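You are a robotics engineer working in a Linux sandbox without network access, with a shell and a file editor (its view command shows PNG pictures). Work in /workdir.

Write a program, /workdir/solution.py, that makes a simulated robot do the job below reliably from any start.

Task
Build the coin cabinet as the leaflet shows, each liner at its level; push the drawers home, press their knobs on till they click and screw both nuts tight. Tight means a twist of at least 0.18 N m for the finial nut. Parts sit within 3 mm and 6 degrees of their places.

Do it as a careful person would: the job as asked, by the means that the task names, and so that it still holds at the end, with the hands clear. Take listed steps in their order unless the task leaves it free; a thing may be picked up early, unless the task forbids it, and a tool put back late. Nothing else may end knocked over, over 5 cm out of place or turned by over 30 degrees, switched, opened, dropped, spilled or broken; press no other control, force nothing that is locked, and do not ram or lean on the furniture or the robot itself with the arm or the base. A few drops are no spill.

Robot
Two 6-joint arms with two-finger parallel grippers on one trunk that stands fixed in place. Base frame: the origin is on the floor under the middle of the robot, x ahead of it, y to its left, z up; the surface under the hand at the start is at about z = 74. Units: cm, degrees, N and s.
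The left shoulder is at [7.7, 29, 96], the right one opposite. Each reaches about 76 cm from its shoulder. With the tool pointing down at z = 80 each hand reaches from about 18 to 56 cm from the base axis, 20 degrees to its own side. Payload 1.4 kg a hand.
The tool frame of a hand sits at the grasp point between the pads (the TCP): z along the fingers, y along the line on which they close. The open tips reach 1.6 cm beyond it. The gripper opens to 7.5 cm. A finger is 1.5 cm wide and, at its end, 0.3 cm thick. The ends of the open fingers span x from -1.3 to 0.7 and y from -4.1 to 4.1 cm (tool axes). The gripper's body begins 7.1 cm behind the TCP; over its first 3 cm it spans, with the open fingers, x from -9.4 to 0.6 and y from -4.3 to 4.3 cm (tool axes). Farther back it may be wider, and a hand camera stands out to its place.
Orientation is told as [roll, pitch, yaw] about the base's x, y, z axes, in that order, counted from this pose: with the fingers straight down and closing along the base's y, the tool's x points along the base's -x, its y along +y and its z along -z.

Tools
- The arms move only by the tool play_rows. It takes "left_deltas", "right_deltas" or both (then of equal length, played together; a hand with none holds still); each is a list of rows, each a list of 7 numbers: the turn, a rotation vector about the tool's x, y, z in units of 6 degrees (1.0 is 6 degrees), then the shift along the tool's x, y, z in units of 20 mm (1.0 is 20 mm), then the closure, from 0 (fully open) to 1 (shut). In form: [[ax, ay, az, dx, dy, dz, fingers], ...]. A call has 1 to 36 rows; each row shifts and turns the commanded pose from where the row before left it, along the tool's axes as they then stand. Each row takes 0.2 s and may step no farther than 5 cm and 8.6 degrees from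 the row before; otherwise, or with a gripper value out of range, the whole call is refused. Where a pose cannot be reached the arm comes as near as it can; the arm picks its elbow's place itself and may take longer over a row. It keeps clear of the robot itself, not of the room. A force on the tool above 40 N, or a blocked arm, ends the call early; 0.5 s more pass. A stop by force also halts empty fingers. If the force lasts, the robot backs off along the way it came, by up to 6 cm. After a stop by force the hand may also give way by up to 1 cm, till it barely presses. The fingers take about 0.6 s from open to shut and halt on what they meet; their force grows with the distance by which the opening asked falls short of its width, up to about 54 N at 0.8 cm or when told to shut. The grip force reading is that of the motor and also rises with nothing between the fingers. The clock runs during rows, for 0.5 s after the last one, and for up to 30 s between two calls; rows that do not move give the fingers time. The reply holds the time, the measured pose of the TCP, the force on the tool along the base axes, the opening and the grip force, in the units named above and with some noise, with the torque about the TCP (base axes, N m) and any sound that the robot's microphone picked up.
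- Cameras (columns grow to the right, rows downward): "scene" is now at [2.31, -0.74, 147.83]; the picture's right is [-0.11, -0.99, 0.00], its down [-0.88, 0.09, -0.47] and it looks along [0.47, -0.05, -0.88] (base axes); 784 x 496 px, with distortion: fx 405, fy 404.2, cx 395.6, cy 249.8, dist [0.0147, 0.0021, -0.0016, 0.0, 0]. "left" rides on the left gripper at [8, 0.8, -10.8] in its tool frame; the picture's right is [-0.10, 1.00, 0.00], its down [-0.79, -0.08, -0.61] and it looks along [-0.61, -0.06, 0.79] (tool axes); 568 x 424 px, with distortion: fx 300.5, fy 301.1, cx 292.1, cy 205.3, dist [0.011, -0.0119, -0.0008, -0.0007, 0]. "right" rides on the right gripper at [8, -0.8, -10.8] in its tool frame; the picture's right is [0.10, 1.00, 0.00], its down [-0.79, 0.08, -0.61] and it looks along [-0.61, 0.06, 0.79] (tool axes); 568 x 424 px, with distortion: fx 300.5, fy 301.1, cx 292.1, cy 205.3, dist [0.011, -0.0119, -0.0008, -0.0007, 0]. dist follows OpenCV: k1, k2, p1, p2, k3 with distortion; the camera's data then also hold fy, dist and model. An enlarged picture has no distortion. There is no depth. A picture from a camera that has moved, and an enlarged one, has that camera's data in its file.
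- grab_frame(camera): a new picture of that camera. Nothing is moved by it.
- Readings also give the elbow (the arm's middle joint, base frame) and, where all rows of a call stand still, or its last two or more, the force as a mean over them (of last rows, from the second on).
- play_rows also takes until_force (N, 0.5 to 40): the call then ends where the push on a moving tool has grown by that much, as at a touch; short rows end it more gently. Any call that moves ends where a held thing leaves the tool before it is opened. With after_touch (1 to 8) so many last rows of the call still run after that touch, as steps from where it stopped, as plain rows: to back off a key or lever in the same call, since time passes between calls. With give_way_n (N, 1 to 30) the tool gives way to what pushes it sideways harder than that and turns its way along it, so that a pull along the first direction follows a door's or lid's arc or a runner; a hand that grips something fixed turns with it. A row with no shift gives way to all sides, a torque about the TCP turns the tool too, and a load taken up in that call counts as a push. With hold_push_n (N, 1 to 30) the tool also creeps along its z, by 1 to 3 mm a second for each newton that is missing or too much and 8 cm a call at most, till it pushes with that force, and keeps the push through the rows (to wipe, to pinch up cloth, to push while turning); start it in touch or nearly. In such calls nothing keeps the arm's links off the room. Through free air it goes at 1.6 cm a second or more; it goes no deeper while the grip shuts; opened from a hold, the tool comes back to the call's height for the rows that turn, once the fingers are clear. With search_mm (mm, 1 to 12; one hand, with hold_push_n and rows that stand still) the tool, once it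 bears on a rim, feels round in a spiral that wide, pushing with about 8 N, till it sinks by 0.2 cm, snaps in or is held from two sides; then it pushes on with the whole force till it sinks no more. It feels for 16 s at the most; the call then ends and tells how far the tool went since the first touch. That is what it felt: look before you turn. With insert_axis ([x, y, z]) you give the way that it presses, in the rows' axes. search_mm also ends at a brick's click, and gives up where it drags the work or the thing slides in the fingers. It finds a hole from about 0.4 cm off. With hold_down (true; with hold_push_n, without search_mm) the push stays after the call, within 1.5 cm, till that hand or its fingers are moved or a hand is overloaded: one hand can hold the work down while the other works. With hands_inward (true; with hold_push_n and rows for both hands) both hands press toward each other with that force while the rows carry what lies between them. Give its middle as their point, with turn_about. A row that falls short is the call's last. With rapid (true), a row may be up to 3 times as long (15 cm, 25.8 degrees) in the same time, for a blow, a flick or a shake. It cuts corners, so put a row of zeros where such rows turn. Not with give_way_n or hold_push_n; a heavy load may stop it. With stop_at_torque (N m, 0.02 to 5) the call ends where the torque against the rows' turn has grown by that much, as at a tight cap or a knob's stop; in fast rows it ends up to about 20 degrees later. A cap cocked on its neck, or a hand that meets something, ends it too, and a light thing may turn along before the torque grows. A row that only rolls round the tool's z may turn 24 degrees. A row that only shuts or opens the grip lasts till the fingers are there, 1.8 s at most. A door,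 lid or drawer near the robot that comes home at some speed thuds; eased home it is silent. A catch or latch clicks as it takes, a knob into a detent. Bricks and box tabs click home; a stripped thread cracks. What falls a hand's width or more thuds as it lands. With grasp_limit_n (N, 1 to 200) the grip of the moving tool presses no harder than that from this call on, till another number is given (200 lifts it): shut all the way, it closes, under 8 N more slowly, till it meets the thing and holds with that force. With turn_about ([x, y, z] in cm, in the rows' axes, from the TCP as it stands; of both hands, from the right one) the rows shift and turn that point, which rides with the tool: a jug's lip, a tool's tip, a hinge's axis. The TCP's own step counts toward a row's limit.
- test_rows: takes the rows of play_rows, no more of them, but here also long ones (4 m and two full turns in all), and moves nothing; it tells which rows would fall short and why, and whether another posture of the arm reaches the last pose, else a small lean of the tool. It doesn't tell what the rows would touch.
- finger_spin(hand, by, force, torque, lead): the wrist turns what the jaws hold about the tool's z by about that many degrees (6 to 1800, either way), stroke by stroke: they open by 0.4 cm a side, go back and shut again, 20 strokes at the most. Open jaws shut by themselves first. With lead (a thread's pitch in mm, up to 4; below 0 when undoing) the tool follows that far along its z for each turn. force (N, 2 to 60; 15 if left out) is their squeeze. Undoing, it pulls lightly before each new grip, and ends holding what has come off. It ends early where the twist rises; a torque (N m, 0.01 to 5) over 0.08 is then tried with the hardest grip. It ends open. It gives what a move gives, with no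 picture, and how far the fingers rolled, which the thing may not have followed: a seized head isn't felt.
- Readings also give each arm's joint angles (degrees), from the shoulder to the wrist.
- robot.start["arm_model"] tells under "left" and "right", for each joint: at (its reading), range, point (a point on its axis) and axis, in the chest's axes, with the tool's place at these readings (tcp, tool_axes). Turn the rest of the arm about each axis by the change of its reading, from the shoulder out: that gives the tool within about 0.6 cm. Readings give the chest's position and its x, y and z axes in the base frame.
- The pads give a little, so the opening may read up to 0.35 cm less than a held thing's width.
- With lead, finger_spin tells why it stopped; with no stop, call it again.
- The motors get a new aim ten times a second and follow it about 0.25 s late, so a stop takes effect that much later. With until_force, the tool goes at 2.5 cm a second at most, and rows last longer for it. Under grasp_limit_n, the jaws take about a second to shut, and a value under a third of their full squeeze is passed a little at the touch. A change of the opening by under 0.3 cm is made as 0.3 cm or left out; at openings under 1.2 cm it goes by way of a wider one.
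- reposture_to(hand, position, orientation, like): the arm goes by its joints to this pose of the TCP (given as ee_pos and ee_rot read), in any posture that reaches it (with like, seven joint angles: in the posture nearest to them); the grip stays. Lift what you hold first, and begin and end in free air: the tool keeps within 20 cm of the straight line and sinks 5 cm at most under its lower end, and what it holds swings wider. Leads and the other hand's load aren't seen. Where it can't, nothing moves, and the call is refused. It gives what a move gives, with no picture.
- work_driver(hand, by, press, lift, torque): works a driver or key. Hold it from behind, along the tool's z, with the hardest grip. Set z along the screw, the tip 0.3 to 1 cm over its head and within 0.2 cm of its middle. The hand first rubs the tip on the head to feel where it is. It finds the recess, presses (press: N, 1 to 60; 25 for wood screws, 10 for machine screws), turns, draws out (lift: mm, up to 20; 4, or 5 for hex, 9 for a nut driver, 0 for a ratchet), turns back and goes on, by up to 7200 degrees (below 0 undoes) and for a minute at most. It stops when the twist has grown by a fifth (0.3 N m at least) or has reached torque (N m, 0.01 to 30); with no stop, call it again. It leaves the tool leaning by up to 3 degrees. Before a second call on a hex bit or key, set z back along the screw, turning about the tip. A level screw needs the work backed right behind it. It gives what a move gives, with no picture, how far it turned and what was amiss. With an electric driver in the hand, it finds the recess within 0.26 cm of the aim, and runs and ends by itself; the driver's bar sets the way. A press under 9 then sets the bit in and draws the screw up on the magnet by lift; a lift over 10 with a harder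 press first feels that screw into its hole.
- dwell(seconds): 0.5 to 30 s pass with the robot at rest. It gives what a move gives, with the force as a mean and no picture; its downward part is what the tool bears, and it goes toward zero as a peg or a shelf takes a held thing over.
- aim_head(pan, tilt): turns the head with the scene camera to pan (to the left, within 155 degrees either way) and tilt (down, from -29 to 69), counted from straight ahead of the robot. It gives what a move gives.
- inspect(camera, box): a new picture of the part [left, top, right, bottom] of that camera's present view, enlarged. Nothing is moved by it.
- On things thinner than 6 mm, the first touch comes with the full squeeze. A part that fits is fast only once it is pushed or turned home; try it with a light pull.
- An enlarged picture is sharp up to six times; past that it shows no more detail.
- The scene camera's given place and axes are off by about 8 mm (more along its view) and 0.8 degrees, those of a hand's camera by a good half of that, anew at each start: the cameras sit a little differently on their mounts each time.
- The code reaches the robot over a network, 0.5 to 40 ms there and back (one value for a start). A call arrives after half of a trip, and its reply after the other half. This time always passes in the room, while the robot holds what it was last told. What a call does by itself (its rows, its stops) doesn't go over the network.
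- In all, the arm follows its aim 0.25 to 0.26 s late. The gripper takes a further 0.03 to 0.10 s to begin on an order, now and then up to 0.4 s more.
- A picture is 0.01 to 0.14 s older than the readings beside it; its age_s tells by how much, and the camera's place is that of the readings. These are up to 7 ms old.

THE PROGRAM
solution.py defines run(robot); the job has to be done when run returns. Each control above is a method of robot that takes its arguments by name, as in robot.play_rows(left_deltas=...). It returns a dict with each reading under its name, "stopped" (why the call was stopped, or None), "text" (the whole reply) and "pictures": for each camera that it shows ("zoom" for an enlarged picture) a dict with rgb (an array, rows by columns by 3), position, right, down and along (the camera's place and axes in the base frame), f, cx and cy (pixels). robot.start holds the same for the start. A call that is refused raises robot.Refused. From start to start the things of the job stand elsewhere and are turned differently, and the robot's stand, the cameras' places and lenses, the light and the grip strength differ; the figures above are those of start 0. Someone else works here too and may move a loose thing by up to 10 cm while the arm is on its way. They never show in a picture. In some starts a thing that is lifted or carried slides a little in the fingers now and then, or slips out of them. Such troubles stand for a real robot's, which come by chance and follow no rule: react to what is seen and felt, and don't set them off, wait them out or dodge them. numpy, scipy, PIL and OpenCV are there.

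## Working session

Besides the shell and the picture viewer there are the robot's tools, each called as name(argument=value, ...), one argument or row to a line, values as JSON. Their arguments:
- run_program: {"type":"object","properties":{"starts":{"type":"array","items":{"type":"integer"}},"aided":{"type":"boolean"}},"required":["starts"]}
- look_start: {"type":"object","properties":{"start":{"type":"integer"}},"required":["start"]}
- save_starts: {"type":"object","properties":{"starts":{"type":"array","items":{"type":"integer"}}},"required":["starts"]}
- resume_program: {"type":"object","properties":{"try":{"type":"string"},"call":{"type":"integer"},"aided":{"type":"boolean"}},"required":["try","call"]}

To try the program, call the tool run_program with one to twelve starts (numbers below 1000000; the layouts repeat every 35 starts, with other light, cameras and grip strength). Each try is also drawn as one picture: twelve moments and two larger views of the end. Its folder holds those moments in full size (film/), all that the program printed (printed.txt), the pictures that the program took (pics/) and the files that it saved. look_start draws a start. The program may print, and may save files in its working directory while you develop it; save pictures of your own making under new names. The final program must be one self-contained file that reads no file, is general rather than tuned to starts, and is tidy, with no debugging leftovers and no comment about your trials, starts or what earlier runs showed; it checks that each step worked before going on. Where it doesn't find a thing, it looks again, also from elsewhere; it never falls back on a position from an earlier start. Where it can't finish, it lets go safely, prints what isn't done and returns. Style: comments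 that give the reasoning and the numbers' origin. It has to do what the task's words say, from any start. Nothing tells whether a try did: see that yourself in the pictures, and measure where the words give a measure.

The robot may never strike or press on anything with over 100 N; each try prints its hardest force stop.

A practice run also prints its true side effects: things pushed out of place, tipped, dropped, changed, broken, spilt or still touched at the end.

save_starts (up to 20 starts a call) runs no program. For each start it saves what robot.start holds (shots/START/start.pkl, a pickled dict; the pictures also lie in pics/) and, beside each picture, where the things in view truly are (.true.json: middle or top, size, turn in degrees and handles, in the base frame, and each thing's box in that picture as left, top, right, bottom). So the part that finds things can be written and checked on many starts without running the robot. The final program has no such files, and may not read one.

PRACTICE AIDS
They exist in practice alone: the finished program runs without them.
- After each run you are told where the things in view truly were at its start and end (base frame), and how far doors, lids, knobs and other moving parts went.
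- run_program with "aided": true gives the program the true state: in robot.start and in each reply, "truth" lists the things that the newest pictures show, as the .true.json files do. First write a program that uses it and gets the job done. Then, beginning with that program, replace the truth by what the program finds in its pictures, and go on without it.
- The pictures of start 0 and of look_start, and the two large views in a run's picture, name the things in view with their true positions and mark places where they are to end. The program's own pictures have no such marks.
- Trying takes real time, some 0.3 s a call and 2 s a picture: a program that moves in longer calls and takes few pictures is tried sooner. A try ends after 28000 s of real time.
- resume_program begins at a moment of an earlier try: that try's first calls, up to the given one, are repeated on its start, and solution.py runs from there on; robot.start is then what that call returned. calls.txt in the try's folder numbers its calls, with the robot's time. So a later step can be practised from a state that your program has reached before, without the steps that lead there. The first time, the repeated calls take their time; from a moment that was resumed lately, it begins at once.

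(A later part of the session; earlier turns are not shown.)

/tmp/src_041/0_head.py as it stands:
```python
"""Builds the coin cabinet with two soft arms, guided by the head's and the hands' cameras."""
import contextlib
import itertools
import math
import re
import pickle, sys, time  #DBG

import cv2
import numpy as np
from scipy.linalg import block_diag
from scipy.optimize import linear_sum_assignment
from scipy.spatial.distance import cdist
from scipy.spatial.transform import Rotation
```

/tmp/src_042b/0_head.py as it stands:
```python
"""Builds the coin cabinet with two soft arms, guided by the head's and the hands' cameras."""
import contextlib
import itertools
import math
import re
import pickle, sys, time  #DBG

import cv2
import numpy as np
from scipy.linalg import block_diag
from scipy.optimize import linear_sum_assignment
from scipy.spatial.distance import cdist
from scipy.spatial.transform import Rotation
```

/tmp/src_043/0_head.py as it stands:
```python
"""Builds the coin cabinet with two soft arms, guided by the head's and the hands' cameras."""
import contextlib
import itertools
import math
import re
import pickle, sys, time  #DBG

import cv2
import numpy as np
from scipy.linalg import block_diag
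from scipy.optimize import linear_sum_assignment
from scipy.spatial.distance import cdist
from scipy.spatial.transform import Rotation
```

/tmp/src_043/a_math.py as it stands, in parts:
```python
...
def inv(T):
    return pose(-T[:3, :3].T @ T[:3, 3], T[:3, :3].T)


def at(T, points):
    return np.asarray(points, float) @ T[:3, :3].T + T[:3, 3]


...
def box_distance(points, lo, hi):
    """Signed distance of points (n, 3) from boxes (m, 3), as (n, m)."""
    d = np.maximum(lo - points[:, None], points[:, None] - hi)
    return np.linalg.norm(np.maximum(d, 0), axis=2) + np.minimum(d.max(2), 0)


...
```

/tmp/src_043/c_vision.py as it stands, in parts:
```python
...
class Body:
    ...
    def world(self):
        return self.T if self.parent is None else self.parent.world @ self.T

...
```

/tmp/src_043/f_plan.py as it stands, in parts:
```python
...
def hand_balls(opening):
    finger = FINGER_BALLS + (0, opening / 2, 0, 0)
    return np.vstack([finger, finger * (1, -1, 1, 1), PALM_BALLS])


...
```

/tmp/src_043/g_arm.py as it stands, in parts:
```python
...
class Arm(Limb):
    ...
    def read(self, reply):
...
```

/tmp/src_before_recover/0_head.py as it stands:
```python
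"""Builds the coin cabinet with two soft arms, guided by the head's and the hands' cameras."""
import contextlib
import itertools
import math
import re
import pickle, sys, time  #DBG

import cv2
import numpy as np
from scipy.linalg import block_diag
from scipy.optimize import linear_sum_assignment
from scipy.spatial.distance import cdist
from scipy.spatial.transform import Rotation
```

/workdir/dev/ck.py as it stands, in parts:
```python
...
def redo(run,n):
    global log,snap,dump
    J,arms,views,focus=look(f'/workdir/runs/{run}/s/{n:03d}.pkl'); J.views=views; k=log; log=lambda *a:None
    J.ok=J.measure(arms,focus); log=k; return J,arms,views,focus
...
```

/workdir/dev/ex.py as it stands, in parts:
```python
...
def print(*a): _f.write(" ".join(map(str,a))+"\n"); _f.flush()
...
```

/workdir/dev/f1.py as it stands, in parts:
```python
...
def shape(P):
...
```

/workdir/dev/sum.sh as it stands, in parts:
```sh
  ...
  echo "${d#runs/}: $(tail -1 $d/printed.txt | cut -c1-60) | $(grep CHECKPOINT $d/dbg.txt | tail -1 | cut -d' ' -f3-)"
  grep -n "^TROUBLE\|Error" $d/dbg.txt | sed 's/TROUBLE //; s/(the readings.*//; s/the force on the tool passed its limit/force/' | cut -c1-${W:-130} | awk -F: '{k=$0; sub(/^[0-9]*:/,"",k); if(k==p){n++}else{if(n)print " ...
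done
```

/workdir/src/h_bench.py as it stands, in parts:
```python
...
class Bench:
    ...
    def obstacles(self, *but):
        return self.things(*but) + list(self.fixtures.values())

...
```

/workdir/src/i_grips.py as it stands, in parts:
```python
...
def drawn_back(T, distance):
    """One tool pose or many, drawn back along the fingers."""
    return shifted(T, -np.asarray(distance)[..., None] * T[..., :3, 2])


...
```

View /workdir/runs/045_start26/film.png

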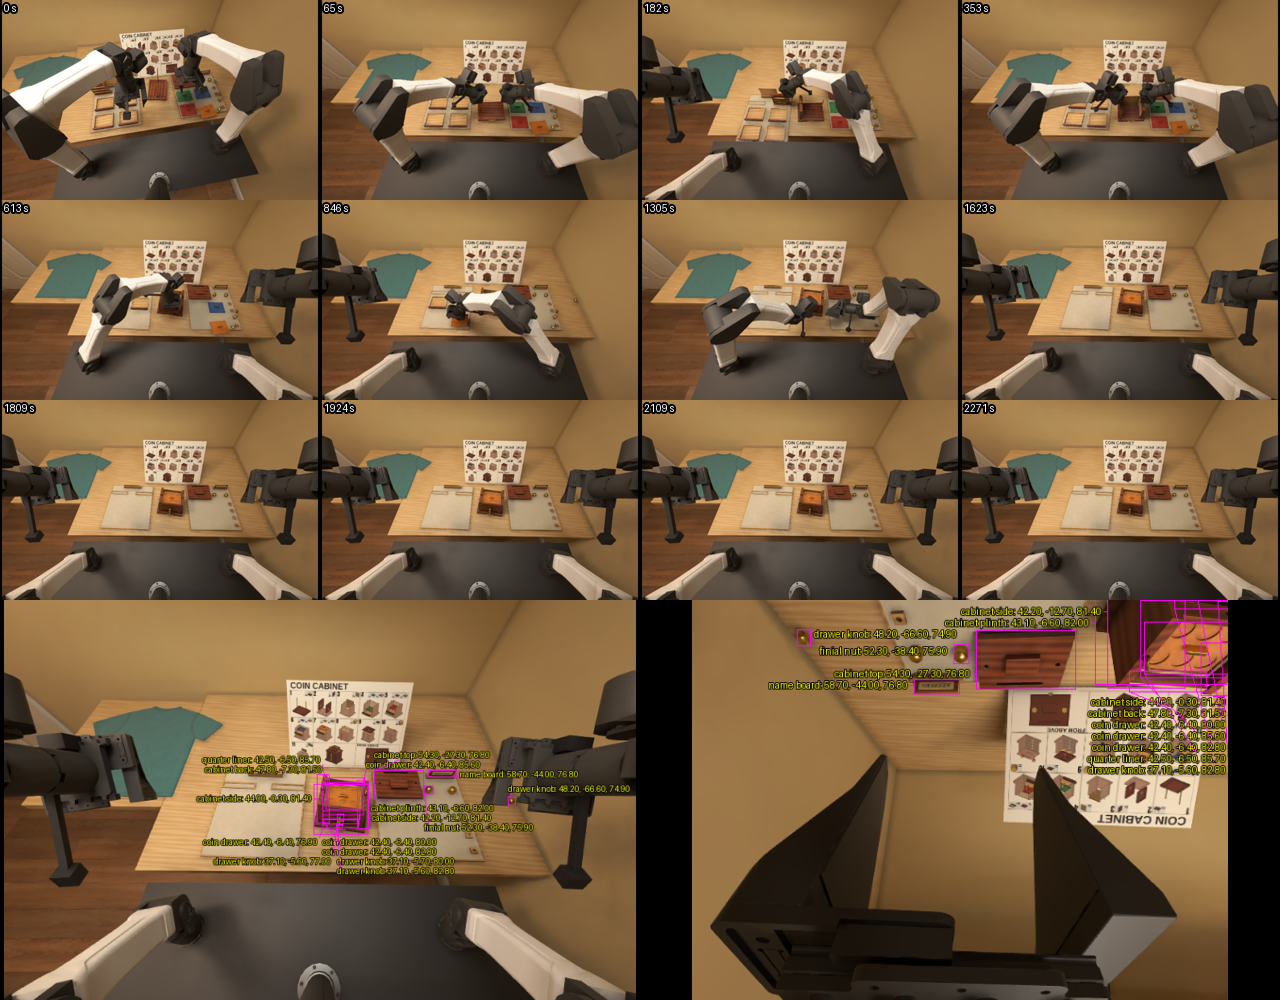

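```bash
cd /workdir; for s in 26 32 23; do echo "=== $s"; grep -n "CHECKPOINT\|TAKE\|spot knob\|TROUBLE\|CLEAR" runs/045_start$s/dbg.txt | sed 's/np.float64//g; s/  */ /g' | grep -v "push\|side\|drawer [0-9] call" | awk '{k=$2 $3 $4; if (k!=p || $2!="spot") print; p=k}' | cut -c1-130 | head -48; done
```

```text
=== 26
1:=== CHECKPOINT survey call 0 real 4 t None
66: spot knob 1 [ 50.01 -50.41 74.83] 162 0.98 43 False
67: spot knob 2 [ 39.27 -49.07 75.71] -36 0.98 52 False
68: spot knob 3 [ 35.33 -47.28 75.53] 8 0.93 80 False
74: spot knob 4 [ 27.89 -43.85 75.68] -6 0.8 56 False
89:=== CHECKPOINT plinth call 29 real 94 t 39.4
109:=== CHECKPOINT left tray near call 62 real 123 t 82.0
235:=== CHECKPOINT back call 204 real 279 t 234.8
236:TAKE back left score -0.4 tcp [ 0. -0.88 11.24] z [ 0. -0.71 -0.71] x [ 0. 0.71 -0.71] to [44.4 -5.74 75.7 ] 2
293:=== CHECKPOINT left tray back call 261 real 368 t 302.9
304:=== CHECKPOINT turn cabinet call 274 real 388 t 329.1
323:=== CHECKPOINT liner 1 call 306 real 432 t 367.2
324:TAKE green liner right score -0.2 tcp [0. 0.18 2.6 ] z [ 0. -0.5 -0.87] x [ 0. 0.87 -0.5 ] to [33.88 15.65 75.12] 177
367:TAKE drawer 1 right score -0.9 tcp [0.4 1.82 2.9 ] z [ 0. 0.5 -0.87] x [ 0. -0.87 -0.5 ] to [34.44 -5.25 76.15] -8
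435:=== CHECKPOINT liner 2 call 414 real 630 t 494.0
436:TAKE red liner right score -1.5 tcp [0. 0.62 2.49] z [ 0. -0.71 -0.71] x [ 0. 0.71 -0.71] to [34.51 30.6 75.14] 177
471:TAKE drawer 2 left score -0.5 tcp [0.4 2.07 2.79] z [ 0. -0.26 -0.97] x [ 0. 0.97 -0.26] to [37.29 -5.41 79.21] -9
556:=== CHECKPOINT liner 3 call 530 real 830 t 639.5
557:TAKE blue liner right score -4.1 tcp [ 0. -0.18 2.6 ] z [ 0. 0.5 -0.87] x [ 0. -0.87 -0.5 ] to [32.85 14.26 74.8 ] 0
580:TAKE blue liner left score -0.1 tcp [0. 0. 2.45] z [ 0. 0. -1.] x [-0. 1. 0.] to [46.21 14.98 75.19] -3
622:TAKE drawer 3 left score -0.3 tcp [0.4 0.07 2.79] z [ 0. -0.26 -0.97] x [ 0. 0.97 -0.26] to [37.5 -5.22 82.03] -8
692:=== CHECKPOINT liner 4 call 668 real 1105 t 817.6
693:TAKE orange liner right score -3.7 tcp [0. 0.18 2.6 ] z [ 0. -0.5 -0.87] x [ 0. 0.87 -0.5 ] to [32.85 14.26 74.8 ] 180
716:TAKE orange liner left score -0.1 tcp [0. 0. 2.45] z [ 0. 0. -1.] x [-0. 1. 0.] to [46.78 29.99 75.21] 177
758:TAKE drawer 4 left score -0.4 tcp [0.4 0.07 2.79] z [ 0. -0.26 -0.97] x [ 0. 0.97 -0.26] to [37.38 -5.3 84.85] -8
831:=== CHECKPOINT knob 1 call 815 real 1384 t 1008.7
834:TAKE knob 3 right score -0.5 tcp [0.89 0. 2.4 ] z [-0.57 0. -0.82] x [-0.82 0. 0.57] to [38.96 -5.36 76.9 ] 50
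875:=== CHECKPOINT knob 2 call 864 real 1535 t 1078.0
878:TAKE knob 4 right score -2.6 tcp [1.08 0. 1.63] z [-0.91 0. -0.42] x [ 0.42 0. -0.91] to [38.77 -5.4 79.94] 82
925:=== CHECKPOINT knob 3 call 923 real 1744 t 1165.2
928:TAKE knob 2 right score -6.3 tcp [1.6 0. 0.82] z [-0.87 0. 0.5 ] x [-0.5 0. -0.87] to [32.85 13.71 75.7 ] -90
957:TROUBLE knob 3 the knob 2 is not seen in its place 
964: spot knob 1 [ 50.56 -50.1 75.13] 156 0.15 7 False
966: spot knob 2 [33.28 13.32 75.45] 177 0.53 51 False
970:TAKE knob 2 left score -1.7 tcp [0.96 0. 2.26] z [-0.64 0. -0.77] x [-0.77 0. 0.64] to [38.99 -5.51 82.7 ] 81
1047:=== CHECKPOINT knob 4 call 1072 real 2175 t 1343.7
1122:TROUBLE knob 4 the knob 1 is not found 
1200:TROUBLE knob 4 the knob 1 is not found 
1277:TROUBLE knob 4 the knob 1 is not found 
1354:TROUBLE knob 4 the knob 1 is not found 
1434:TROUBLE knob 4 the knob 1 is not found 
1468: spot knob 1 [28.25 69.29 74.91] -90 0.8 4 False
1513:TROUBLE knob 4 the knob 1 is not found 
1594:TROUBLE knob 4 the knob 1 is not found 
1671:TROUBLE knob 4 the knob 1 is not found 
1748:TROUBLE knob 4 the knob 1 is not found 
1824:TROUBLE knob 4 the knob 1 is not found 
1825:=== CHECKPOINT end call 1818 real 3434 t 2269.1
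=== 32
1:=== CHECKPOINT survey call 0 real 2 t None
66: spot knob 1 [ 28.21 -40.73 74.94] 32 0.95 40 False
67: spot knob 2 [ 23.95 -37.31 75.5 ] -3 0.94 44 False
73: spot knob 3 [ 31.36 -35.34 75.68] 170 0.81 84 False
134:=== CHECKPOINT plinth call 69 real 140 t 100.7
156:=== CHECKPOINT left tray near call 105 real 171 t 142.2
307:=== CHECKPOINT back call 277 real 353 t 327.7
308:TAKE back left score -1.4 tcp [ 0. -2.67 11.32] z [ 0. -0.57 -0.82] x [ 0. 0.82 -0.57] to [44.23 4.24 75.72] 2
369:=== CHECKPOINT left tray back call 339 real 435 t 402.9
380:=== CHECKPOINT turn cabinet call 357 real 460 t 427.7
399:=== CHECKPOINT liner 1 call 391 real 512 t 468.1
400:TAKE green liner right score -0.7 tcp [0. 0.62 2.49] z [ 0. -0.71 -0.71] x [ 0. 0.71 -0.71] to [27.58 25.26 75.34] 179
436:TAKE drawer 1 left score -5.6 tcp [ 4. -5.47 2.2 ] z [ 0. 0. -1.] x [-1. 0. 0.] to [26.3 10.53 74. ] -30
459:TAKE drawer 1 left score -0.9 tcp [ 0.4 -1.82 2.9 ] z [ 0. -0.5 -0.87] x [ 0. 0.87 -0.5 ] to [34.32 5.34 76.21] -7
529:=== CHECKPOINT liner 2 call 529 real 748 t 632.6
530:TAKE red liner left score -0.6 tcp [ 0. -0.62 2.49] z [ 0. 0.71 -0.71] x [ 0. -0.71 -0.71] to [27.86 40.35 75.37] -1
569:TAKE drawer 2 left score -4.1 tcp [0.4 3.77 2.79] z [ 0. -0.26 -0.97] x [ 0. -0.97 0.26] to [26.3 10.53 74. ] -30
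577:TROUBLE drawer 2 the left arm stopped in row 10 (left hand): the held thing left the tool; the commanded pose is now the measu
588: spot knob 1 [ 28.3 -40.71 74.99] 32 0.97 37 False
589: spot knob 2 [ 24.05 -37.31 75.5 ] -3 0.96 45 False
590: spot knob 3 [ 31.44 -35.27 75.68] 24 0.87 92 False
599:TAKE drawer 2 left score -1.6 tcp [0.4 3.7 2.75] z [ 0. 0. -1.] x [-0. 1. 0.] to [37.41 5.38 79.21] -8
668:=== CHECKPOINT liner 3 call 674 real 993 t 793.5
669:TAKE blue liner right score -3.4 tcp [0. 0. 2.45] z [ 0. 0. -1.] x [-0. 1. 0.] to [26.4 4.18 74. ] 180
692:TAKE blue liner left score -0.1 tcp [0. 0. 2.45] z [ 0. 0. -1.] x [-0. 1. 0.] to [39.89 24.98 75.32] -1
735:TAKE drawer 3 left score -0.3 tcp [0.4 0.07 2.79] z [ 0. -0.26 -0.97] x [ 0. 0.97 -0.26] to [37.41 5.22 82.04] -10
807:=== CHECKPOINT liner 4 call 820 real 1255 t 972.3
808:TAKE orange liner right score -3.4 tcp [0. 0. 2.45] z [ 0. 0. -1.] x [-0. 1. 0.] to [26.4 4.18 74. ] 180
831:TAKE orange liner left score -0.1 tcp [0. 0. 2.45] z [ 0. 0. -1.] x [-0. 1. 0.] to [40.48 40.37 75.38] 180
873:TAKE drawer 4 left score -0.6 tcp [ 0.4 -1.93 2.79] z [ 0. -0.26 -0.97] x [ 0. 0.97 -0.26] to [37.44 4.99 84.87] -9
959:=== CHECKPOINT knob 1 call 972 real 1552 t 1164.2
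962:TAKE knob 2 right score -0.7 tcp [0.89 0. 2.4 ] z [-0.57 0. -0.82] x [-0.82 0. 0.57] to [38.85 4.84 76.93] -97
1007:=== CHECKPOINT knob 2 call 1026 real 1734 t 1237.5
1010:TAKE knob 3 right score -1.8 tcp [1.08 0. 1.63] z [-0.91 0. -0.42] x [ 0.42 0. -0.91] to [38.85 4.85 80.01] -99
1051:=== CHECKPOINT knob 3 call 1076 real 1898 t 1308.3
1054:TAKE knob 1 right score -6.7 tcp [1.6 0. 0.82] z [-0.87 0. 0.5 ] x [-0.5 0. -0.87] to [26.4 3.63 74.9 ] -90
1080:TAKE knob 1 left score -1.0 tcp [1.02 0. 2.12] z [-0.71 0. -0.71] x [-0.71 0. 0.71] to [39.08 4.74 82.81] -100
1123:=== CHECKPOINT knob 4 call 1170 real 2103 t 1421.6
1176: spot knob 4 [ 22.25 -35.93 75.67] -109 0.7 7 False
1191:TROUBLE knob 4 the knob 4 is not found 
1222: spot knob 4 [30.91 69.04 75.71] 90 0.29 2 False
1265:TROUBLE knob 4 the knob 4 is not found 
1334:TROUBLE knob 4 the knob 4 is not found 
1403:TROUBLE knob 4 the knob 4 is not found 
1473:TROUBLE knob 4 the knob 4 is not found 
1541:TROUBLE knob 4 the knob 4 is not found 
1610:TROUBLE knob 4 the knob 4 is not found 
1679:TROUBLE knob 4 the knob 4 is not found 
=== 23
1:=== CHECKPOINT survey call 0 real 1 t None
67: spot knob 1 [ 43.75 -40.06 74.88] -45 0.95 88 False
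69: spot knob 2 [ 43.49 -35.6 75.65] -47 0.91 42 False
70: spot knob 3 [ 34.15 -32.47 75.51] -3 0.95 78 False
76: spot knob 4 [ 39.34 -32.52 75.51] -6 0.87 46 False
90:=== CHECKPOINT plinth call 29 real 69 t 38.4
91:CLEAR red liner
92:TAKE red liner right score -0.9 tcp [ 0. -0.18 2.6 ] z [ 0. 0.5 -0.87] x [ 0. -0.87 -0.5 ] to [ 56.06 -43.22 74. ] -120
137:=== CHECKPOINT left tray near call 98 real 142 t 120.3
271:=== CHECKPOINT back call 248 real 306 t 292.8
272:TAKE back left score -0.2 tcp [ 0. -2.52 11.29] z [ 0. -0.64 -0.77] x [ 0. 0.77 -0.64] to [44.26 8.98 75.7 ] -4
334:=== CHECKPOINT left tray back call 308 real 387 t 367.1
345:=== CHECKPOINT turn cabinet call 323 real 415 t 395.3
364:=== CHECKPOINT liner 1 call 354 real 466 t 435.7
365:TAKE green liner right score -4.4 tcp [ 0. -0.18 2.6 ] z [ 0. 0.5 -0.87] x [ 0. -0.87 -0.5 ] to [ 40.46 -11.02 74.8 ] -90
388:TAKE green liner left score -0.3 tcp [0. 0.18 2.6 ] z [ 0. -0.5 -0.87] x [ 0. 0.87 -0.5 ] to [37.82 30.11 75.14] -3
433:TAKE drawer 1 left score -0.9 tcp [ 0.4 -1.82 2.9 ] z [ 0. -0.5 -0.87] x [ 0. 0.87 -0.5 ] to [34.28 11.03 76.18] -13
500:=== CHECKPOINT liner 2 call 493 real 708 t 604.0
501:TAKE red liner right score -4.3 tcp [0. 0.18 2.6 ] z [ 0. -0.5 -0.87] x [ 0. 0.87 -0.5 ] to [ 40.46 -11.02 74.8 ] 90
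524:TAKE red liner left score -0.2 tcp [0. 0.18 2.6 ] z [ 0. -0.5 -0.87] x [ 0. 0.87 -0.5 ] to [38.48 45.14 75.2 ] 177
564:TAKE drawer 2 left score -4.4 tcp [0.4 2.07 2.79] z [ 0. -0.26 -0.97] x [ 0. -0.97 0.26] to [55.98 12.73 74. ] 0
585:TAKE drawer 2 left score -0.7 tcp [0.4 0.18 2.9 ] z [ 0. -0.5 -0.87] x [ 0. 0.87 -0.5 ] to [37.14 10.35 79.22] -12
654:=== CHECKPOINT liner 3 call 663 real 1009 t 828.7
655:TAKE blue liner right score -4.1 tcp [0. 0. 2.45] z [ 0. 0. -1.] x [-0. 1. 0.] to [ 44.46 -11.07 74.8 ] 60
677:TAKE blue liner left score -0.2 tcp [0. 0.18 2.6 ] z [ 0. -0.5 -0.87] x [ 0. 0.87 -0.5 ] to [50.17 29.3 75.12] -3
716:TAKE drawer 3 left score -0.3 tcp [0.4 0.07 2.79] z [ 0. -0.26 -0.97] x [ 0. 0.97 -0.26] to [37.19 10.25 82.03] -12
722:TROUBLE drawer 3 the fingers missed the drawer 3 
732: spot knob 1 [ 44.02 -40.55 74.88] -44 0.94 89 False
733: spot knob 2 [ 43.58 -35.91 75.93] -47 0.94 45 False
734: spot knob 3 [ 34.32 -32.93 75.51] -3 0.86 72 False
735: spot knob 4 [ 39.55 -32.96 75.51] -6 0.9 36 False
736:TAKE drawer 3 left score -0.9 tcp [ 0.4 -1.38 2.79] z [ 0. -0.71 -0.71] x [ 0. 0.71 -0.71] to [37.11 10.08 82.02] -12
819:=== CHECKPOINT liner 4 call 843 real 1317 t 1051.3
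820:TAKE orange liner right score -3.7 tcp [0. 0. 2.45] z [ 0. 0. -1.] x [-0. 1. 0.] to [ 40.46 -11.02 74.8 ] 60
842:TAKE orange liner left score -0.2 tcp [0. 0.18 2.6 ] z [ 0. -0.5 -0.87] x [ 0. 0.87 -0.5 ] to [50.74 44.59 75.18] 177
881:TAKE drawer 4 left score -0.4 tcp [ 0.4 -2. 2.75] z [ 0. 0. -1.] x [-0. 1. 0.] to [37.27 10.2 84.84] -12
962:=== CHECKPOINT knob 1 call 986 real 1600 t 1228.5
965:TAKE knob 2 right score -1.8 tcp [0.96 0. 2.26] z [-0.64 0. -0.77] x [-0.77 0. 0.64] to [38.63 9.85 76.93] -103
972:TROUBLE knob 1 the fingers missed the knob 2 
979: spot knob 1 [ 44.27 -40.3 74.87] -44 0.92 86 False
980: spot knob 2 [ 43.75 -35.89 76.51] 25 0.38 18 False
982: spot knob 3 [ 34.96 -33.39 75.53] -3 0.51 44 False
984: spot knob 4 [ 40.19 -32.67 75.52] -6 0.62 24 False
987: spot knob 2 [ 35.08 -32.63 75.54] -3 0.92 77 False
990:TAKE knob 2 right score -1.5 tcp [0.96 0. 2.26] z [-0.64 0. -0.77] x [-0.77 0. 0.64] to [38.79 9.76 76.91] -104
995: spot knob 2 [ 34.7 -32.78 75.54] 107 0.73 92 False
1037:=== CHECKPOINT knob 2 call 1073 real 1841 t 1333.1
1040:TAKE knob 1 right score -1.0 tcp [1.02 0. 2.12] z [-0.71 0. -0.71] x [-0.71 0. 0.71] to [38.74 9.72 79.91] -17
```

```bash
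cd /workdir; A=1 W=200 dev/l 045_start23 962 990; cat dev/sh.py
```

```text
962 === CHECKPOINT knob 1 call 986 real 1600 t 1228.5
963 cabinet 1.1002474195811884 0.737804403218289
964 choose {0: (-6.117600283610512), 1: (-1.811556523948675)}
965 TAKE knob 2 right score -1.8 tcp [0.96 0. 2.26] z [-0.64 0. -0.77] x [-0.77 0. 0.64] to [38.63 9.85 76.93] -103
966 travel left 1 legs to [ 24.7 33.7 112.39] [ 10. -30. 95. 80. 0. 0.] lag [-0.19 0.23 -0.3 -0.03 -0.16 0.09]
967 travel right 1 legs to [ 41.29 -32.02 78.78] [ 11. 30. 123. 11. -42. 45.] lag [-0.17 -0.03 0.06 -0.38 -0.55 -0. ]
968  look #102 c992 True [0.89, 0.58, 0.45] right [ 0.08 0.1 0.05 0.22 -0.02 0.19] 
969       knob 2 [-0.04 0.46 -0.16 0.01 0.01 -0.11] 0.59/13 1.00/67 0.00/0 | 79 100 100
970  at grip, miss [-0.29 -0.11 -0.02 -0.42 0.48 -0.07] opening 2.60
971  closed 0.0
972 TROUBLE knob 1 the fingers missed the knob 2 
973 travel right 1 legs to [ 24.08 -33.68 112.97] [-10. -30. 95. 80. 0. 0.] lag [ 0.39 -0.26 0.07 0.19 -0.12 0.32]
974    spot top [ 59.87 -12.03 75.51] 0 0.98 1036 False
975    spot plinth [44.07 8.72 73.99] -12 0.87 2410 False
976    spot board [ 64.48 -28.76 74.57] 1 0.95 196 False
977    spot nut 1 [ 73.98 -31.96 73.97] -3 0.98 52 False
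978    spot nut 2 [ 57.6 -25.28 74.76] -11 0.99 125 False
979    spot knob 1 [ 44.27 -40.3 74.87] -44 0.92 86 False
980    spot knob 2 [ 43.75 -35.89 76.51] 25 0.38 18 False
981    spot knob 2 [ 43.27 -34.08 75.68] 9 0.38 18 False
982    spot knob 3 [ 34.96 -33.39 75.53] -3 0.51 44 False
983    spot knob 3 [ 34.98 -32.41 75.51] -3 0.46 39 False
984    spot knob 4 [ 40.19 -32.67 75.52] -6 0.62 24 False
985   brass [ 35.41 -33.01] [('knob', '0.83', array([ 0., -0., 1.]))]
986   brass [ 56.74 -52.53] [('knob', '0.47', array([-1., 0., 0.])), ('knob', '0.47', array([ 1., -0., 0.])), ('knob', '0.47', array([-1. , 0.3, 0. ]))]
987    spot knob 2 [ 35.08 -32.63 75.54] -3 0.92 77 False
988 cabinet 0.955222850342906 0.8658161381348134
989 choose {0: (-1.5150493440882713)}
990 TAKE knob 2 right score -1.5 tcp [0.96 0. 2.26] z [-0.64 0. -0.77] x [-0.77 0. 0.64] to [38.79 9.76 76.91] -104
#!/usr/bin/env python3
# usage: sh.py [-s scale] [-r run] n1 n2 ... : stack look snapshots into v/a.jpg
import sys,glob,cv2,numpy as np
a=sys.argv[1:]; sc=0.7; d=sorted(glob.glob('/workdir/runs/*'))[-1]
while a[0][0]=='-':
    if a[0]=='-s': sc=float(a[1])
    else: d=glob.glob('/workdir/runs/'+a[1])[0]
    a=a[2:]
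I=[cv2.imread(f'{d}/s/{int(n):03d}.jpg') for n in a]; rows=[[]]
for i in I:
    if rows[-1] and sum(x.shape[1] for x in rows[-1])+i.shape[1]>1950: rows.append([])
    rows[-1].append(i)
rows=[np.hstack([np.pad(i,((0,max(x.shape[0] for x in r)-i.shape[0]),(0,0),(0,0))) for i in r]) for r in rows]
w=max(r.shape[1] for r in rows)
cv2.imwrite('/workdir/v/a.jpg',cv2.resize(np.vstack([np.pad(r,((0,0),(0,w-r.shape[1]),(0,0))) for r in rows]),None,fx=sc,fy=sc,interpolation=cv2.INTER_AREA),[1,92])
```

```bash
cd /workdir; python3 dev/sh.py -r 045_start23 -s 0.8 102
```

```text
(no output)
```

View /workdir/v/a.jpg

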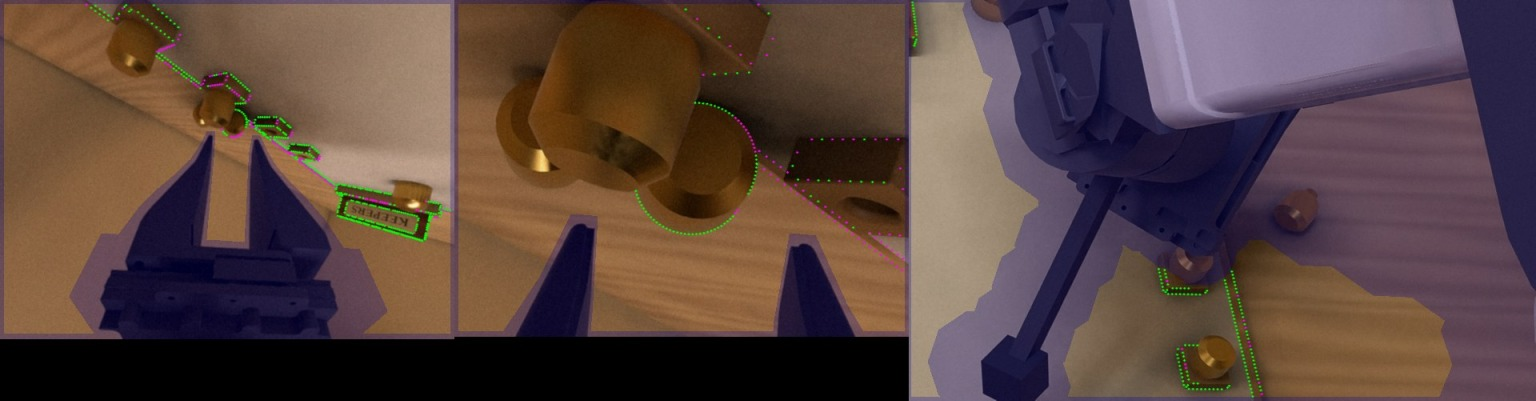

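```bash
cd /workdir; cat > /tmp/q.py <<'E'
exec(open('/workdir/dev/ck.py').read())
J,arms,views,focus=redo('045_start23',102); a=arms[0]; k=list(focus)[0]
G=min(J.grips['knob'],key=lambda g:np.abs(g.T[:3,3]-(0.96,0,2.26)).sum()+np.abs(g.T[:3,0]-(-0.77,0,0.64)).sum())
for d in (2.8,1.4,0.3,0):
    T=drawn_back(k.world@G.T,d); B=hand_balls(2.6); c=at(T,B[:,:3]); out=[]
    for b in J.obstacles(k):
        dist=box_distance(at(inv(b.world),c),b.shape.lo,b.shape.hi).min(1)-B[:,3]; i=dist.argmin()
        if dist[i]<1: out.append((b.name,round(dist[i],2),B[i].round(1)))
    print(d,out)
print(a.camera.T[:3,3], at(T,a.camera.T[:3,3]), [(p.name,p.world[:3,3]) for p in J.knobs], J.trays['right tray'].T[:3,3])
for p in J.knobs: print(p.name, at(inv(T),p.middle))
E
python3 /tmp/q.py 2>&1 | sed 's/np.float64//g; s/array//g'; sed -n 985,1000p runs/045_start23/calls.txt | cut -c1-200
```

```text
Traceback (most recent call last):
  File "/tmp/q.py", line 3, in <module>
    G=min(J.grips['knob'],key=lambda g:np.abs(g.T[:3,3]-(0.96,0,2.26)).sum()+np.abs(g.T[:3,0]-(-0.77,0,0.64)).sum())
          ~~~~~~~^^^^^^^^
TypeError: 'NoneType' object is not subscriptable
985 1228.5 s grab_frame
986 1228.6 s inspect
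987 1240.2 s play_rows
988 1241.4 s play_rows
989 1244.7 s play_rows
990 1244.7 s grab_frame
991 1244.8 s inspect
992 1244.8 s inspect
993 1246.7 s play_rows
994 1248.1 s play_rows
995 1249.0 s play_rows
996 1249.7 s play_rows
997 1250.5 s play_rows
998 1251.2 s play_rows
999 1251.9 s play_rows
1000 1252.9 s play_rows
```

```bash
cd /workdir; sed -i "s/J.grips\['knob'\]/grip_table()['knob']/" /tmp/q.py; python3 /tmp/q.py 2>&1 | sed 's/np.float64//g; s/array//g'; ls runs/045_start23/pics | wc -l; ls runs/045_start23/pics | grep -E "^(98|99|100)" | tr '\n' ' '
```

```text
2.8 [('knob 4', (0.39), ([ 0.5, -1.5,  1.4,  0.2]))]
1.4 [('right tray', (0.84), ([0.5, 1.5, 1.4, 0.2])), ('knob 4', (0.28), ([ 0.4, -1.5,  0.4,  0.2]))]
0.3 [('right tray', (0.07), ([0.1, 1.5, 1.4, 0.2])), ('knob 4', (0.26), ([ 0.3, -1.7, -0.9,  0.4]))]
0 [('right tray', (-0.1), ([0.1, 1.5, 1.4, 0.2])), ('knob 4', (0.21), ([ 0.3, -1.7, -0.9,  0.4])), ('table', (0.97), ([0.5, 1.5, 1.4, 0.2]))]
[  8.43  -0.76 -11.51] [ 32.87 -23.3   78.93] [('knob 2', ([ 43.63, -35.57,  75.75])), ('knob 1', ([ 44.02, -40.55,  74.88])), ('knob 3', ([ 34.32, -32.93,  75.51])), ('knob 4', ([ 39.55, -32.96,  75.51]))] [ 48.69 -19.57  73.98]
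knob 2 [-0.37 -0.    1.93]
knob 1 [-1.95 -2.72  5.95]
knob 3 [ 5.71 -5.13 -2.76]
knob 4 [ 2.55 -1.36 -0.96]
1358
1000_zoom.json 1000_zoom.png 983_left.json 983_left.png 984_right.json 984_right.png 985_zoom.json 985_zoom.png 988_left.json 988_left.png 989_right.json 989_right.png 990_zoom.json 990_zoom.png 993_left.json 993_left.png 994_right.json 994_right.png 995_zoom.json 995_zoom.png 998_left.json 998_left.png 999_right.json 999_right.png 
```

```bash
cd /workdir; grep -n "CHECKPOINT knob" runs/045_start29/dbg.txt; W=150 dev/l 045_start29 1030 1175 | grep -v "wiggle"
```

```text
998:=== CHECKPOINT knob 1 call 1001 real 1502 t 1228.3
1050:=== CHECKPOINT knob 2 call 1059 real 1703 t 1309.5
1033  look #110 c1045 True [0.89, 0.88, 0.88] right [-0.2 0.19 0.01 0.1 -0.06 0.27] left [ 0.1 -0.04 -0.01 -0.12 -0.1 0.05] 
1037   pin: depth 0.05 astray 0.06 drawer out -0.05
1038   press 4 [ 0.19 -0.06 0.07] [-1.8 2. -0.6] 
1039   press 6 [ 0.4 -0.17 -0. ] [-3. 1.4 -3.1] 
1040   press 8 [ 0.56 -0.27 -0.05] [-2.5 5.5 -2.2] 
1041   press 10 [ 0.7 -0.48 -0.24] [-4.2 1.3 -5.2] 
1042       REPLY play_rows None {'heard': 'snap'}
1043   press 12 [ 0.79 -0.81 -0.59] [-5.2 -1.5 -5.4] snap
1044  look #111 c1059 True [0.79, 0.66, 0.78] right [ 0.14 -0.07 -0.12 -0.12 0.06 -0.06] left [-0.09 -0. -0.01 -0. 0.13 -0.08] 
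1048  placed knob 1 True off 0.18 [ 0.04 -0.05 0.17 0.35 -0.53 -0.26]
1049 push home -0.0833323574753706
1050 === CHECKPOINT knob 2 call 1059 real 1703 t 1309.5
1051 cabinet 0.5062026000314043 5.2038006403637125
1052 choose {1: (-0.5485221820413845)}
1053 TAKE knob 2 right score -0.5 tcp [0.89 0. 2.4 ] z [-0.57 0. -0.82] x [-0.82 0. 0.57] to [39.22 9.96 79.89] -97
1056  look #112 c1065 True [0.89] right [ 0.11 0.08 -0.05 0.27 -0.26 -0.02] 
1058  at grip, miss [-0.03 -0.03 -0.01 0.17 0.39 0.16] opening 3.60
1060 PUT knob 2 right [39.22 9.96 79.89] 0
1062  watch left from [-6.8 22.46 4.32] sine 0.99 [(0.28), (0.52), (0.44)]
1064  look #113 c1079 True [0.86, 0.84, 0.87] right [-0.13 0.2 -0.05 -0.16 0.08 0.63] left [ 0.09 -0.02 -0.09 0.09 -0.21 -0.02] 
1068   line up: miss 0.77 [-0.75 0.08 0.12 -0.84 0.17 -0.28]
1069  look #114 c1085 True [0.87, 0.86, 0.87] right [-0.03 0.06 0.01 0.08 0.06 0.12] left [ 0. -0.01 -0.01 0.06 0.02 -0.02] 
1073   line up: miss 0.17 [-0.15 0.03 -0.02 0.34 0.24 -0.9 ]
1084  look #115 c1101 True [0.9, 0.87, 0.89] right [-0.14 0.16 -0. 0.14 0.31 0.48] left [ 0.01 -0. -0. 0.12 -0.1 -0.08] 
1088   pin: depth 0.03 astray 0.06 drawer out -0.11
1089   press 4 [ 0.18 -0.19 0.03] [ 0.6 2.7 -3.2] 
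1090   press 6 [ 0.35 -0.29 0.02] [ 1.7 6.9 -8.4] 
1091   press 8 [ 0.5 -0.57 -0.01] [ 1.4 4.9 -5.8] 
1092   press 10 [ 0.55 -0.91 -0.13] [-1. 3.8 -5.1] 
1093   press 12 [ 0.68 -1.29 -0.35] [-3.7 3.3 -5.3] 
1094   press 14 [ 0.78 -1.85 -0.74] [-3.7 2.9 -2.7] 
1095   press 16 [ 1. -2.4 -1.31] [-3.9 4.8 -3. ] 
1096  look #116 c1116 True [0.73, 0.43, 0.56] right [ 0.29 -0.82 -0.12 -0.35 -0.18 -2.15] left [ 0.04 0.15 -0.02 0.12 0.14 0.27] 
1100   drawn out True 0.1453373997618499
1101  look #117 c1124 False [0.44, 0.45, 0.43] right [-0. 0.02 -0. 0.17 -0.04 -0.14] left [-0.02 -0.02 -0.02 -0.23 0.05 0.08] 
1105  look #118 c1124 False [0.59, 0.47, 0.49] right [-0.18 0.45 0.05 0.09 0.1 1.27] left [-0.1 -0.11 0.01 -0.21 0.29 -0.11] 
1109  placed knob 2 False off 1.36 [ 0.12 -1.19 0.41 -8.34 1.61 2.75]
1110 TROUBLE knob 2 the knob 2 is not seen in its place 
1112       REPLY play_rows None {'right hand out of reach, approached as far as the arm can': "row 2 (row 2: the arm would meet the robot's body; shor
1121 choose {}
1122  watch left from [-13.37 14.07 1.61] sine 0.95 [(0.41)]
1124  look #119 c1149 True [0.7, 0.64, 0.7] left [-0.03 0.07 -0.15 0.06 0.2 0.19] 
1127  look #120 c1149 True [0.73, 0.62, 0.55] left [ 0. 0. -0.01 -0.01 -0.11 -0.05] 
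1131 TAKE knob 2 right score -1.3 tcp [1.07 0. 1.98] z [-0.77 0. -0.64] x [-0.64 0. 0.77] to [38.47 7.36 80.4 ] 5
1134  look #121 c1155 True [0.86, 0.86, 0.86] right [-0.11 -0.01 0. 0.21 0.33 -0.24] 
1136  at grip, miss [-0.03 -0.04 0.02 -0.16 -0.15 -0.07] opening 3.20
1138 PUT knob 2 right [38.47 7.3 80.4 ] 0
1140  watch left from [-10.11 21.37 3.27] sine 0.98 [(0.24), (0.74), (0.34)]
1142  look #122 c1167 False [0.52, 0.46, 0.58] right [-0.17 0.17 -0.05 0.01 0.12 0.45] left [ 0.19 -0.04 -0.22 0.06 -0.63 0.02] 
1146  look #123 c1167 True [0.43, 0.66, 0.68] right [-0.16 0.14 -0.02 -0. 0.16 0.27] left [ 0.21 0.02 -0.22 0.13 -0.57 0.12] 
1150   line up: miss 1.98 [ 1.63 -0.68 -0.11 -3.39 -6.78 10.54]
1151  look #124 c1176 True [0.61, 0.42, 0.52] right [ 0.33 -0.08 -0.02 0.07 -0.43 -0.5 ] left [-0.04 -0.01 0. 0.02 -0.23 -0.06] 
1155   line up: miss 1.46 [ 1.29 -0.6 -0.13 0.31 0.88 -0.73]
1156  look #125 c1185 False [0.47, 0.51, 0.48] right [-0.02 -0.05 -0.14 -0.29 0.03 0.15] left [-0.03 -0.03 0.01 0. 0.15 -0.03] 
1160  look #126 c1185 True [0.76, 0.55, 0.65] right [-0.03 -0.07 -0.11 -0.26 0.16 0.12] left [-0.04 -0.02 0.01 0.04 0.11 -0.06] 
1164   line up: miss 1.38 [ 1.29 -0.14 -0.04 -0.35 1.54 -4.88]
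1165  look #127 c1194 True [0.55, 0.52, 0.74] right [-0.1 0.02 0.02 0.11 0.28 -0.02] left [-0.05 -0.03 0.03 -0.08 0.25 0.01] 
1169   line up: miss 1.31 [ 1.29 -0.09 -0.01 0.51 -0.45 -0.24]
```

```bash
cd /workdir; cat dev/kn.py; python3 dev/kn.py 045 | cut -c1-200
```

```text
import re,glob,sys
for f in sorted(glob.glob('/workdir/runs/%s*/dbg.txt'%sys.argv[1])):
    step=arm=None; cur=None; wig=0
    def out():
        if cur: print(f.split('/')[-2][4:],*cur)
    for L in open(f):
        if 'CHECKPOINT' in L: out(); cur=None; step=L.split('CHECKPOINT ')[1].split(' call')[0]
        if not step or not step.startswith('knob'): continue
        if L.startswith('PUT'): arm=L.split()[3][0]
        if L.startswith('TAKE'): g=re.search(r'z \[(.*?)\]',L)[1].split(); tilt=g[2]
        if 'line up' in L: wig=0; out(); cur=None
        if 'wiggle' in L: wig+=1
        if 'pin:' in L: out(); cur=[step[-1],arm,tilt,'w%d'%wig,L.split()[2],L.split()[4]]
        if '  press' in L and cur:
            m=re.match(r'\s*press (\d+) \[(.*?)\] \[(.*?)\](.*)',L); v=[float(x) for x in m[2].split()]
            cur[6:]=[f'F{m[1]}','(%.2f %.2f %.2f)'%tuple(v),'SNAP' if 'snap' in m[4] else 'NO']
        if 'REPLY' in L and 'snap' in L and not cur: print(f.split('/')[-2][4:],step[-1],arm,tilt,'w%d'%wig,'snap in feed')
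    out()
start23 1 r -0.77 w0 0.01 0.19 F10 (0.15 -0.10 -0.25) SNAP
start23 2 r -0.71 w1 0.11 0.05 F12 (0.31 -0.10 -0.31) SNAP
start23 3 r -0.77 w0 0.10 0.24 F4 (0.04 0.01 -0.12) SNAP
start24 1 r -0.26 w0 0.58 0.17
start24 1 r -0.26 w0 0.07 0.21 F8 (0.11 -0.01 -0.27) SNAP
start24 2 r -0.77 w0 0.51 0.09
start24 2 r -0.77 w0 0.54 0.15
start24 2 r -0.77 w0 0.33 0.05 F10 (0.34 -0.49 -0.78) SNAP
start24 3 l -0.77 w0 snap in feed
start24 4 l -0.77 w0 0.29 0.10 F20 (-0.07 -0.12 -0.01) NO
start24 4 l -0.77 w5 0.19 0.07 F10 (0.85 0.65 1.03) NO
start25 1 r -0.77 w0 0.65 0.23
start25 1 r -0.77 w0 0.66 0.70
start25 1 r -0.77 w0 0.70 1.13
start25 1 r -0.77 w0 0.85 1.47
start25 1 r -0.77 w0 0.22 0.04 F8 (0.09 -0.11 -0.21) SNAP
start25 2 r -0.71 w0 0.02 0.06 F8 (0.11 -0.10 -0.27) SNAP
start25 3 r 0. w0 0.62 0.17
start25 3 r 0. w0 0.61 0.25
start25 3 r 0. w0 0.53 0.14
start25 3 r 0. w0 0.56 0.11
start25 3 r 0. w0 0.53 0.14
start25 3 r 0. w0 0.64 0.22
start25 3 r 0. w0 0.61 0.19
start25 3 r 0. w1 0.75 0.43
start25 3 r -0.57 w0 snap in feed
start25 4 r -0.77 w0 0.08 0.12 F8 (0.04 -0.25 -0.19) SNAP
start26 1 r -0.82 w0 snap in feed
start26 2 r -0.42 w2 -0.01 0.14 F8 (0.05 -0.05 -0.11) SNAP
start26 3 l -0.77 w0 0.68 0.71
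start26 3 l -0.77 w0 0.49 0.10 F10 (0.44 0.32 -0.68) SNAP
start27 1 r -0.82 w0 -0.04 0.23 F4 (0.06 -0.05 -0.08) SNAP
start27 2 r -0.77 w0 0.51 0.08
start27 2 r -0.77 w0 0.52 0.11
start27 2 r -0.77 w0 0.03 0.06 F6 (0.10 -0.06 -0.20) SNAP
start27 3 r 0. w0 0.06 0.13 F6 (0.27 -0.07 -0.25) SNAP
start27 4 l -0.71 w0 0.08 0.05 F16 (0.11 -0.18 -0.13) SNAP
start28 1 r -0.82 w0 0.08 0.14 F10 (0.51 -0.04 -0.18) SNAP
start28 2 r -0.77 w0 -0.77 0.33 F6 (1.00 -0.21 -0.90) NO
start28 2 r -0.77 w0 -0.63 0.52 F8 (1.81 -0.51 -1.48) NO
start28 2 r -0.77 w0 -0.84 0.26 F6 (1.08 -0.17 -1.03) NO
start28 2 r -0.42 w0 snap in feed
start28 3 r -0.26 w3 snap in feed
start28 4 l -0.71 w0 0.14 0.05 F14 (0.12 0.21 -0.15) SNAP
start29 1 r -0.77 w0 0.05 0.06 F12 (0.79 -0.81 -0.59) SNAP
start29 2 r -0.82 w0 0.03 0.06 F16 (1.00 -2.40 -1.31) NO
start29 2 r -0.64 w0 0.00 0.08 F14 (1.23 -0.13 0.07) NO
start30 1 l -0.77 w0 0.06 0.08 F4 (0.15 -0.05 -0.15) SNAP
start30 2 l -0.71 w0 0.56 0.37
start30 2 l -0.71 w0 1.01 0.25
start30 2 l -0.71 w0 1.09 0.17
start30 2 l -0.71 w0 0.02 0.04 F4 (0.15 -0.04 -0.07) SNAP
start30 3 r -0.71 w0 0.07 0.05 F4 (0.04 -0.01 -0.13) SNAP
start30 4 r -0.71 w0 0.06 0.05 F8 (0.08 -0.14 -0.28) SNAP
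start31 1 r -0.82 w0 -0.06 0.16 F10 (0.40 -0.27 -0.16) SNAP
start31 2 r -0.77 w0 0.00 0.08 F10 (0.25 -0.32 -0.17) SNAP
start31 3 r -0.77 w0 0.09 0.04 F10 (0.11 -0.09 -0.16) SNAP
start31 4 r -0.77 w0 0.28 0.07 F18 (-0.18 -0.64 -1.09) NO
start31 4 r -0.77 w3 0.25 0.12 F20 (-0.32 -0.25 -0.90) NO
start31 4 r -0.71 w0 1.00 1.03
start31 4 r -0.71 w0 0.07 0.07 F6 (0.05 -0.13 -0.31) SNAP
start32 1 r -0.82 w0 0.10 0.10 F4 (0.09 -0.00 -0.06) SNAP
start32 2 r -0.42 w0 snap in feed
start32 3 l -0.71 w0 0.01 0.05 F4 (0.08 -0.00 -0.08) SNAP
start34 1 r -0.77 w2 0.16 0.06 F10 (0.49 -0.24 -0.36) SNAP
start34 2 r -0.82 w0 0.74 0.58
start34 2 r -0.82 w0 0.70 0.44
start34 2 r -0.82 w0 0.75 0.15
start34 2 r -0.82 w0 0.80 0.24
start34 2 r -0.77 w0 0.53 0.14
start34 2 r -0.77 w0 0.73 0.60
start34 2 r -0.77 w0 0.30 0.12 F16 (0.47 -1.02 -1.11) NO
start34 2 r -0.77 w0 0.61 0.18
start34 2 r 0. w0 -0.51 0.42 F8 (0.35 0.02 -0.15) SNAP
start34 3 l -0.77 w0 0.06 0.06 F4 (0.39 -0.06 0.04) SNAP
start34 4 r -0.77 w0 -0.35 0.24 F4 (0.11 -0.01 -0.15) SNAP
```

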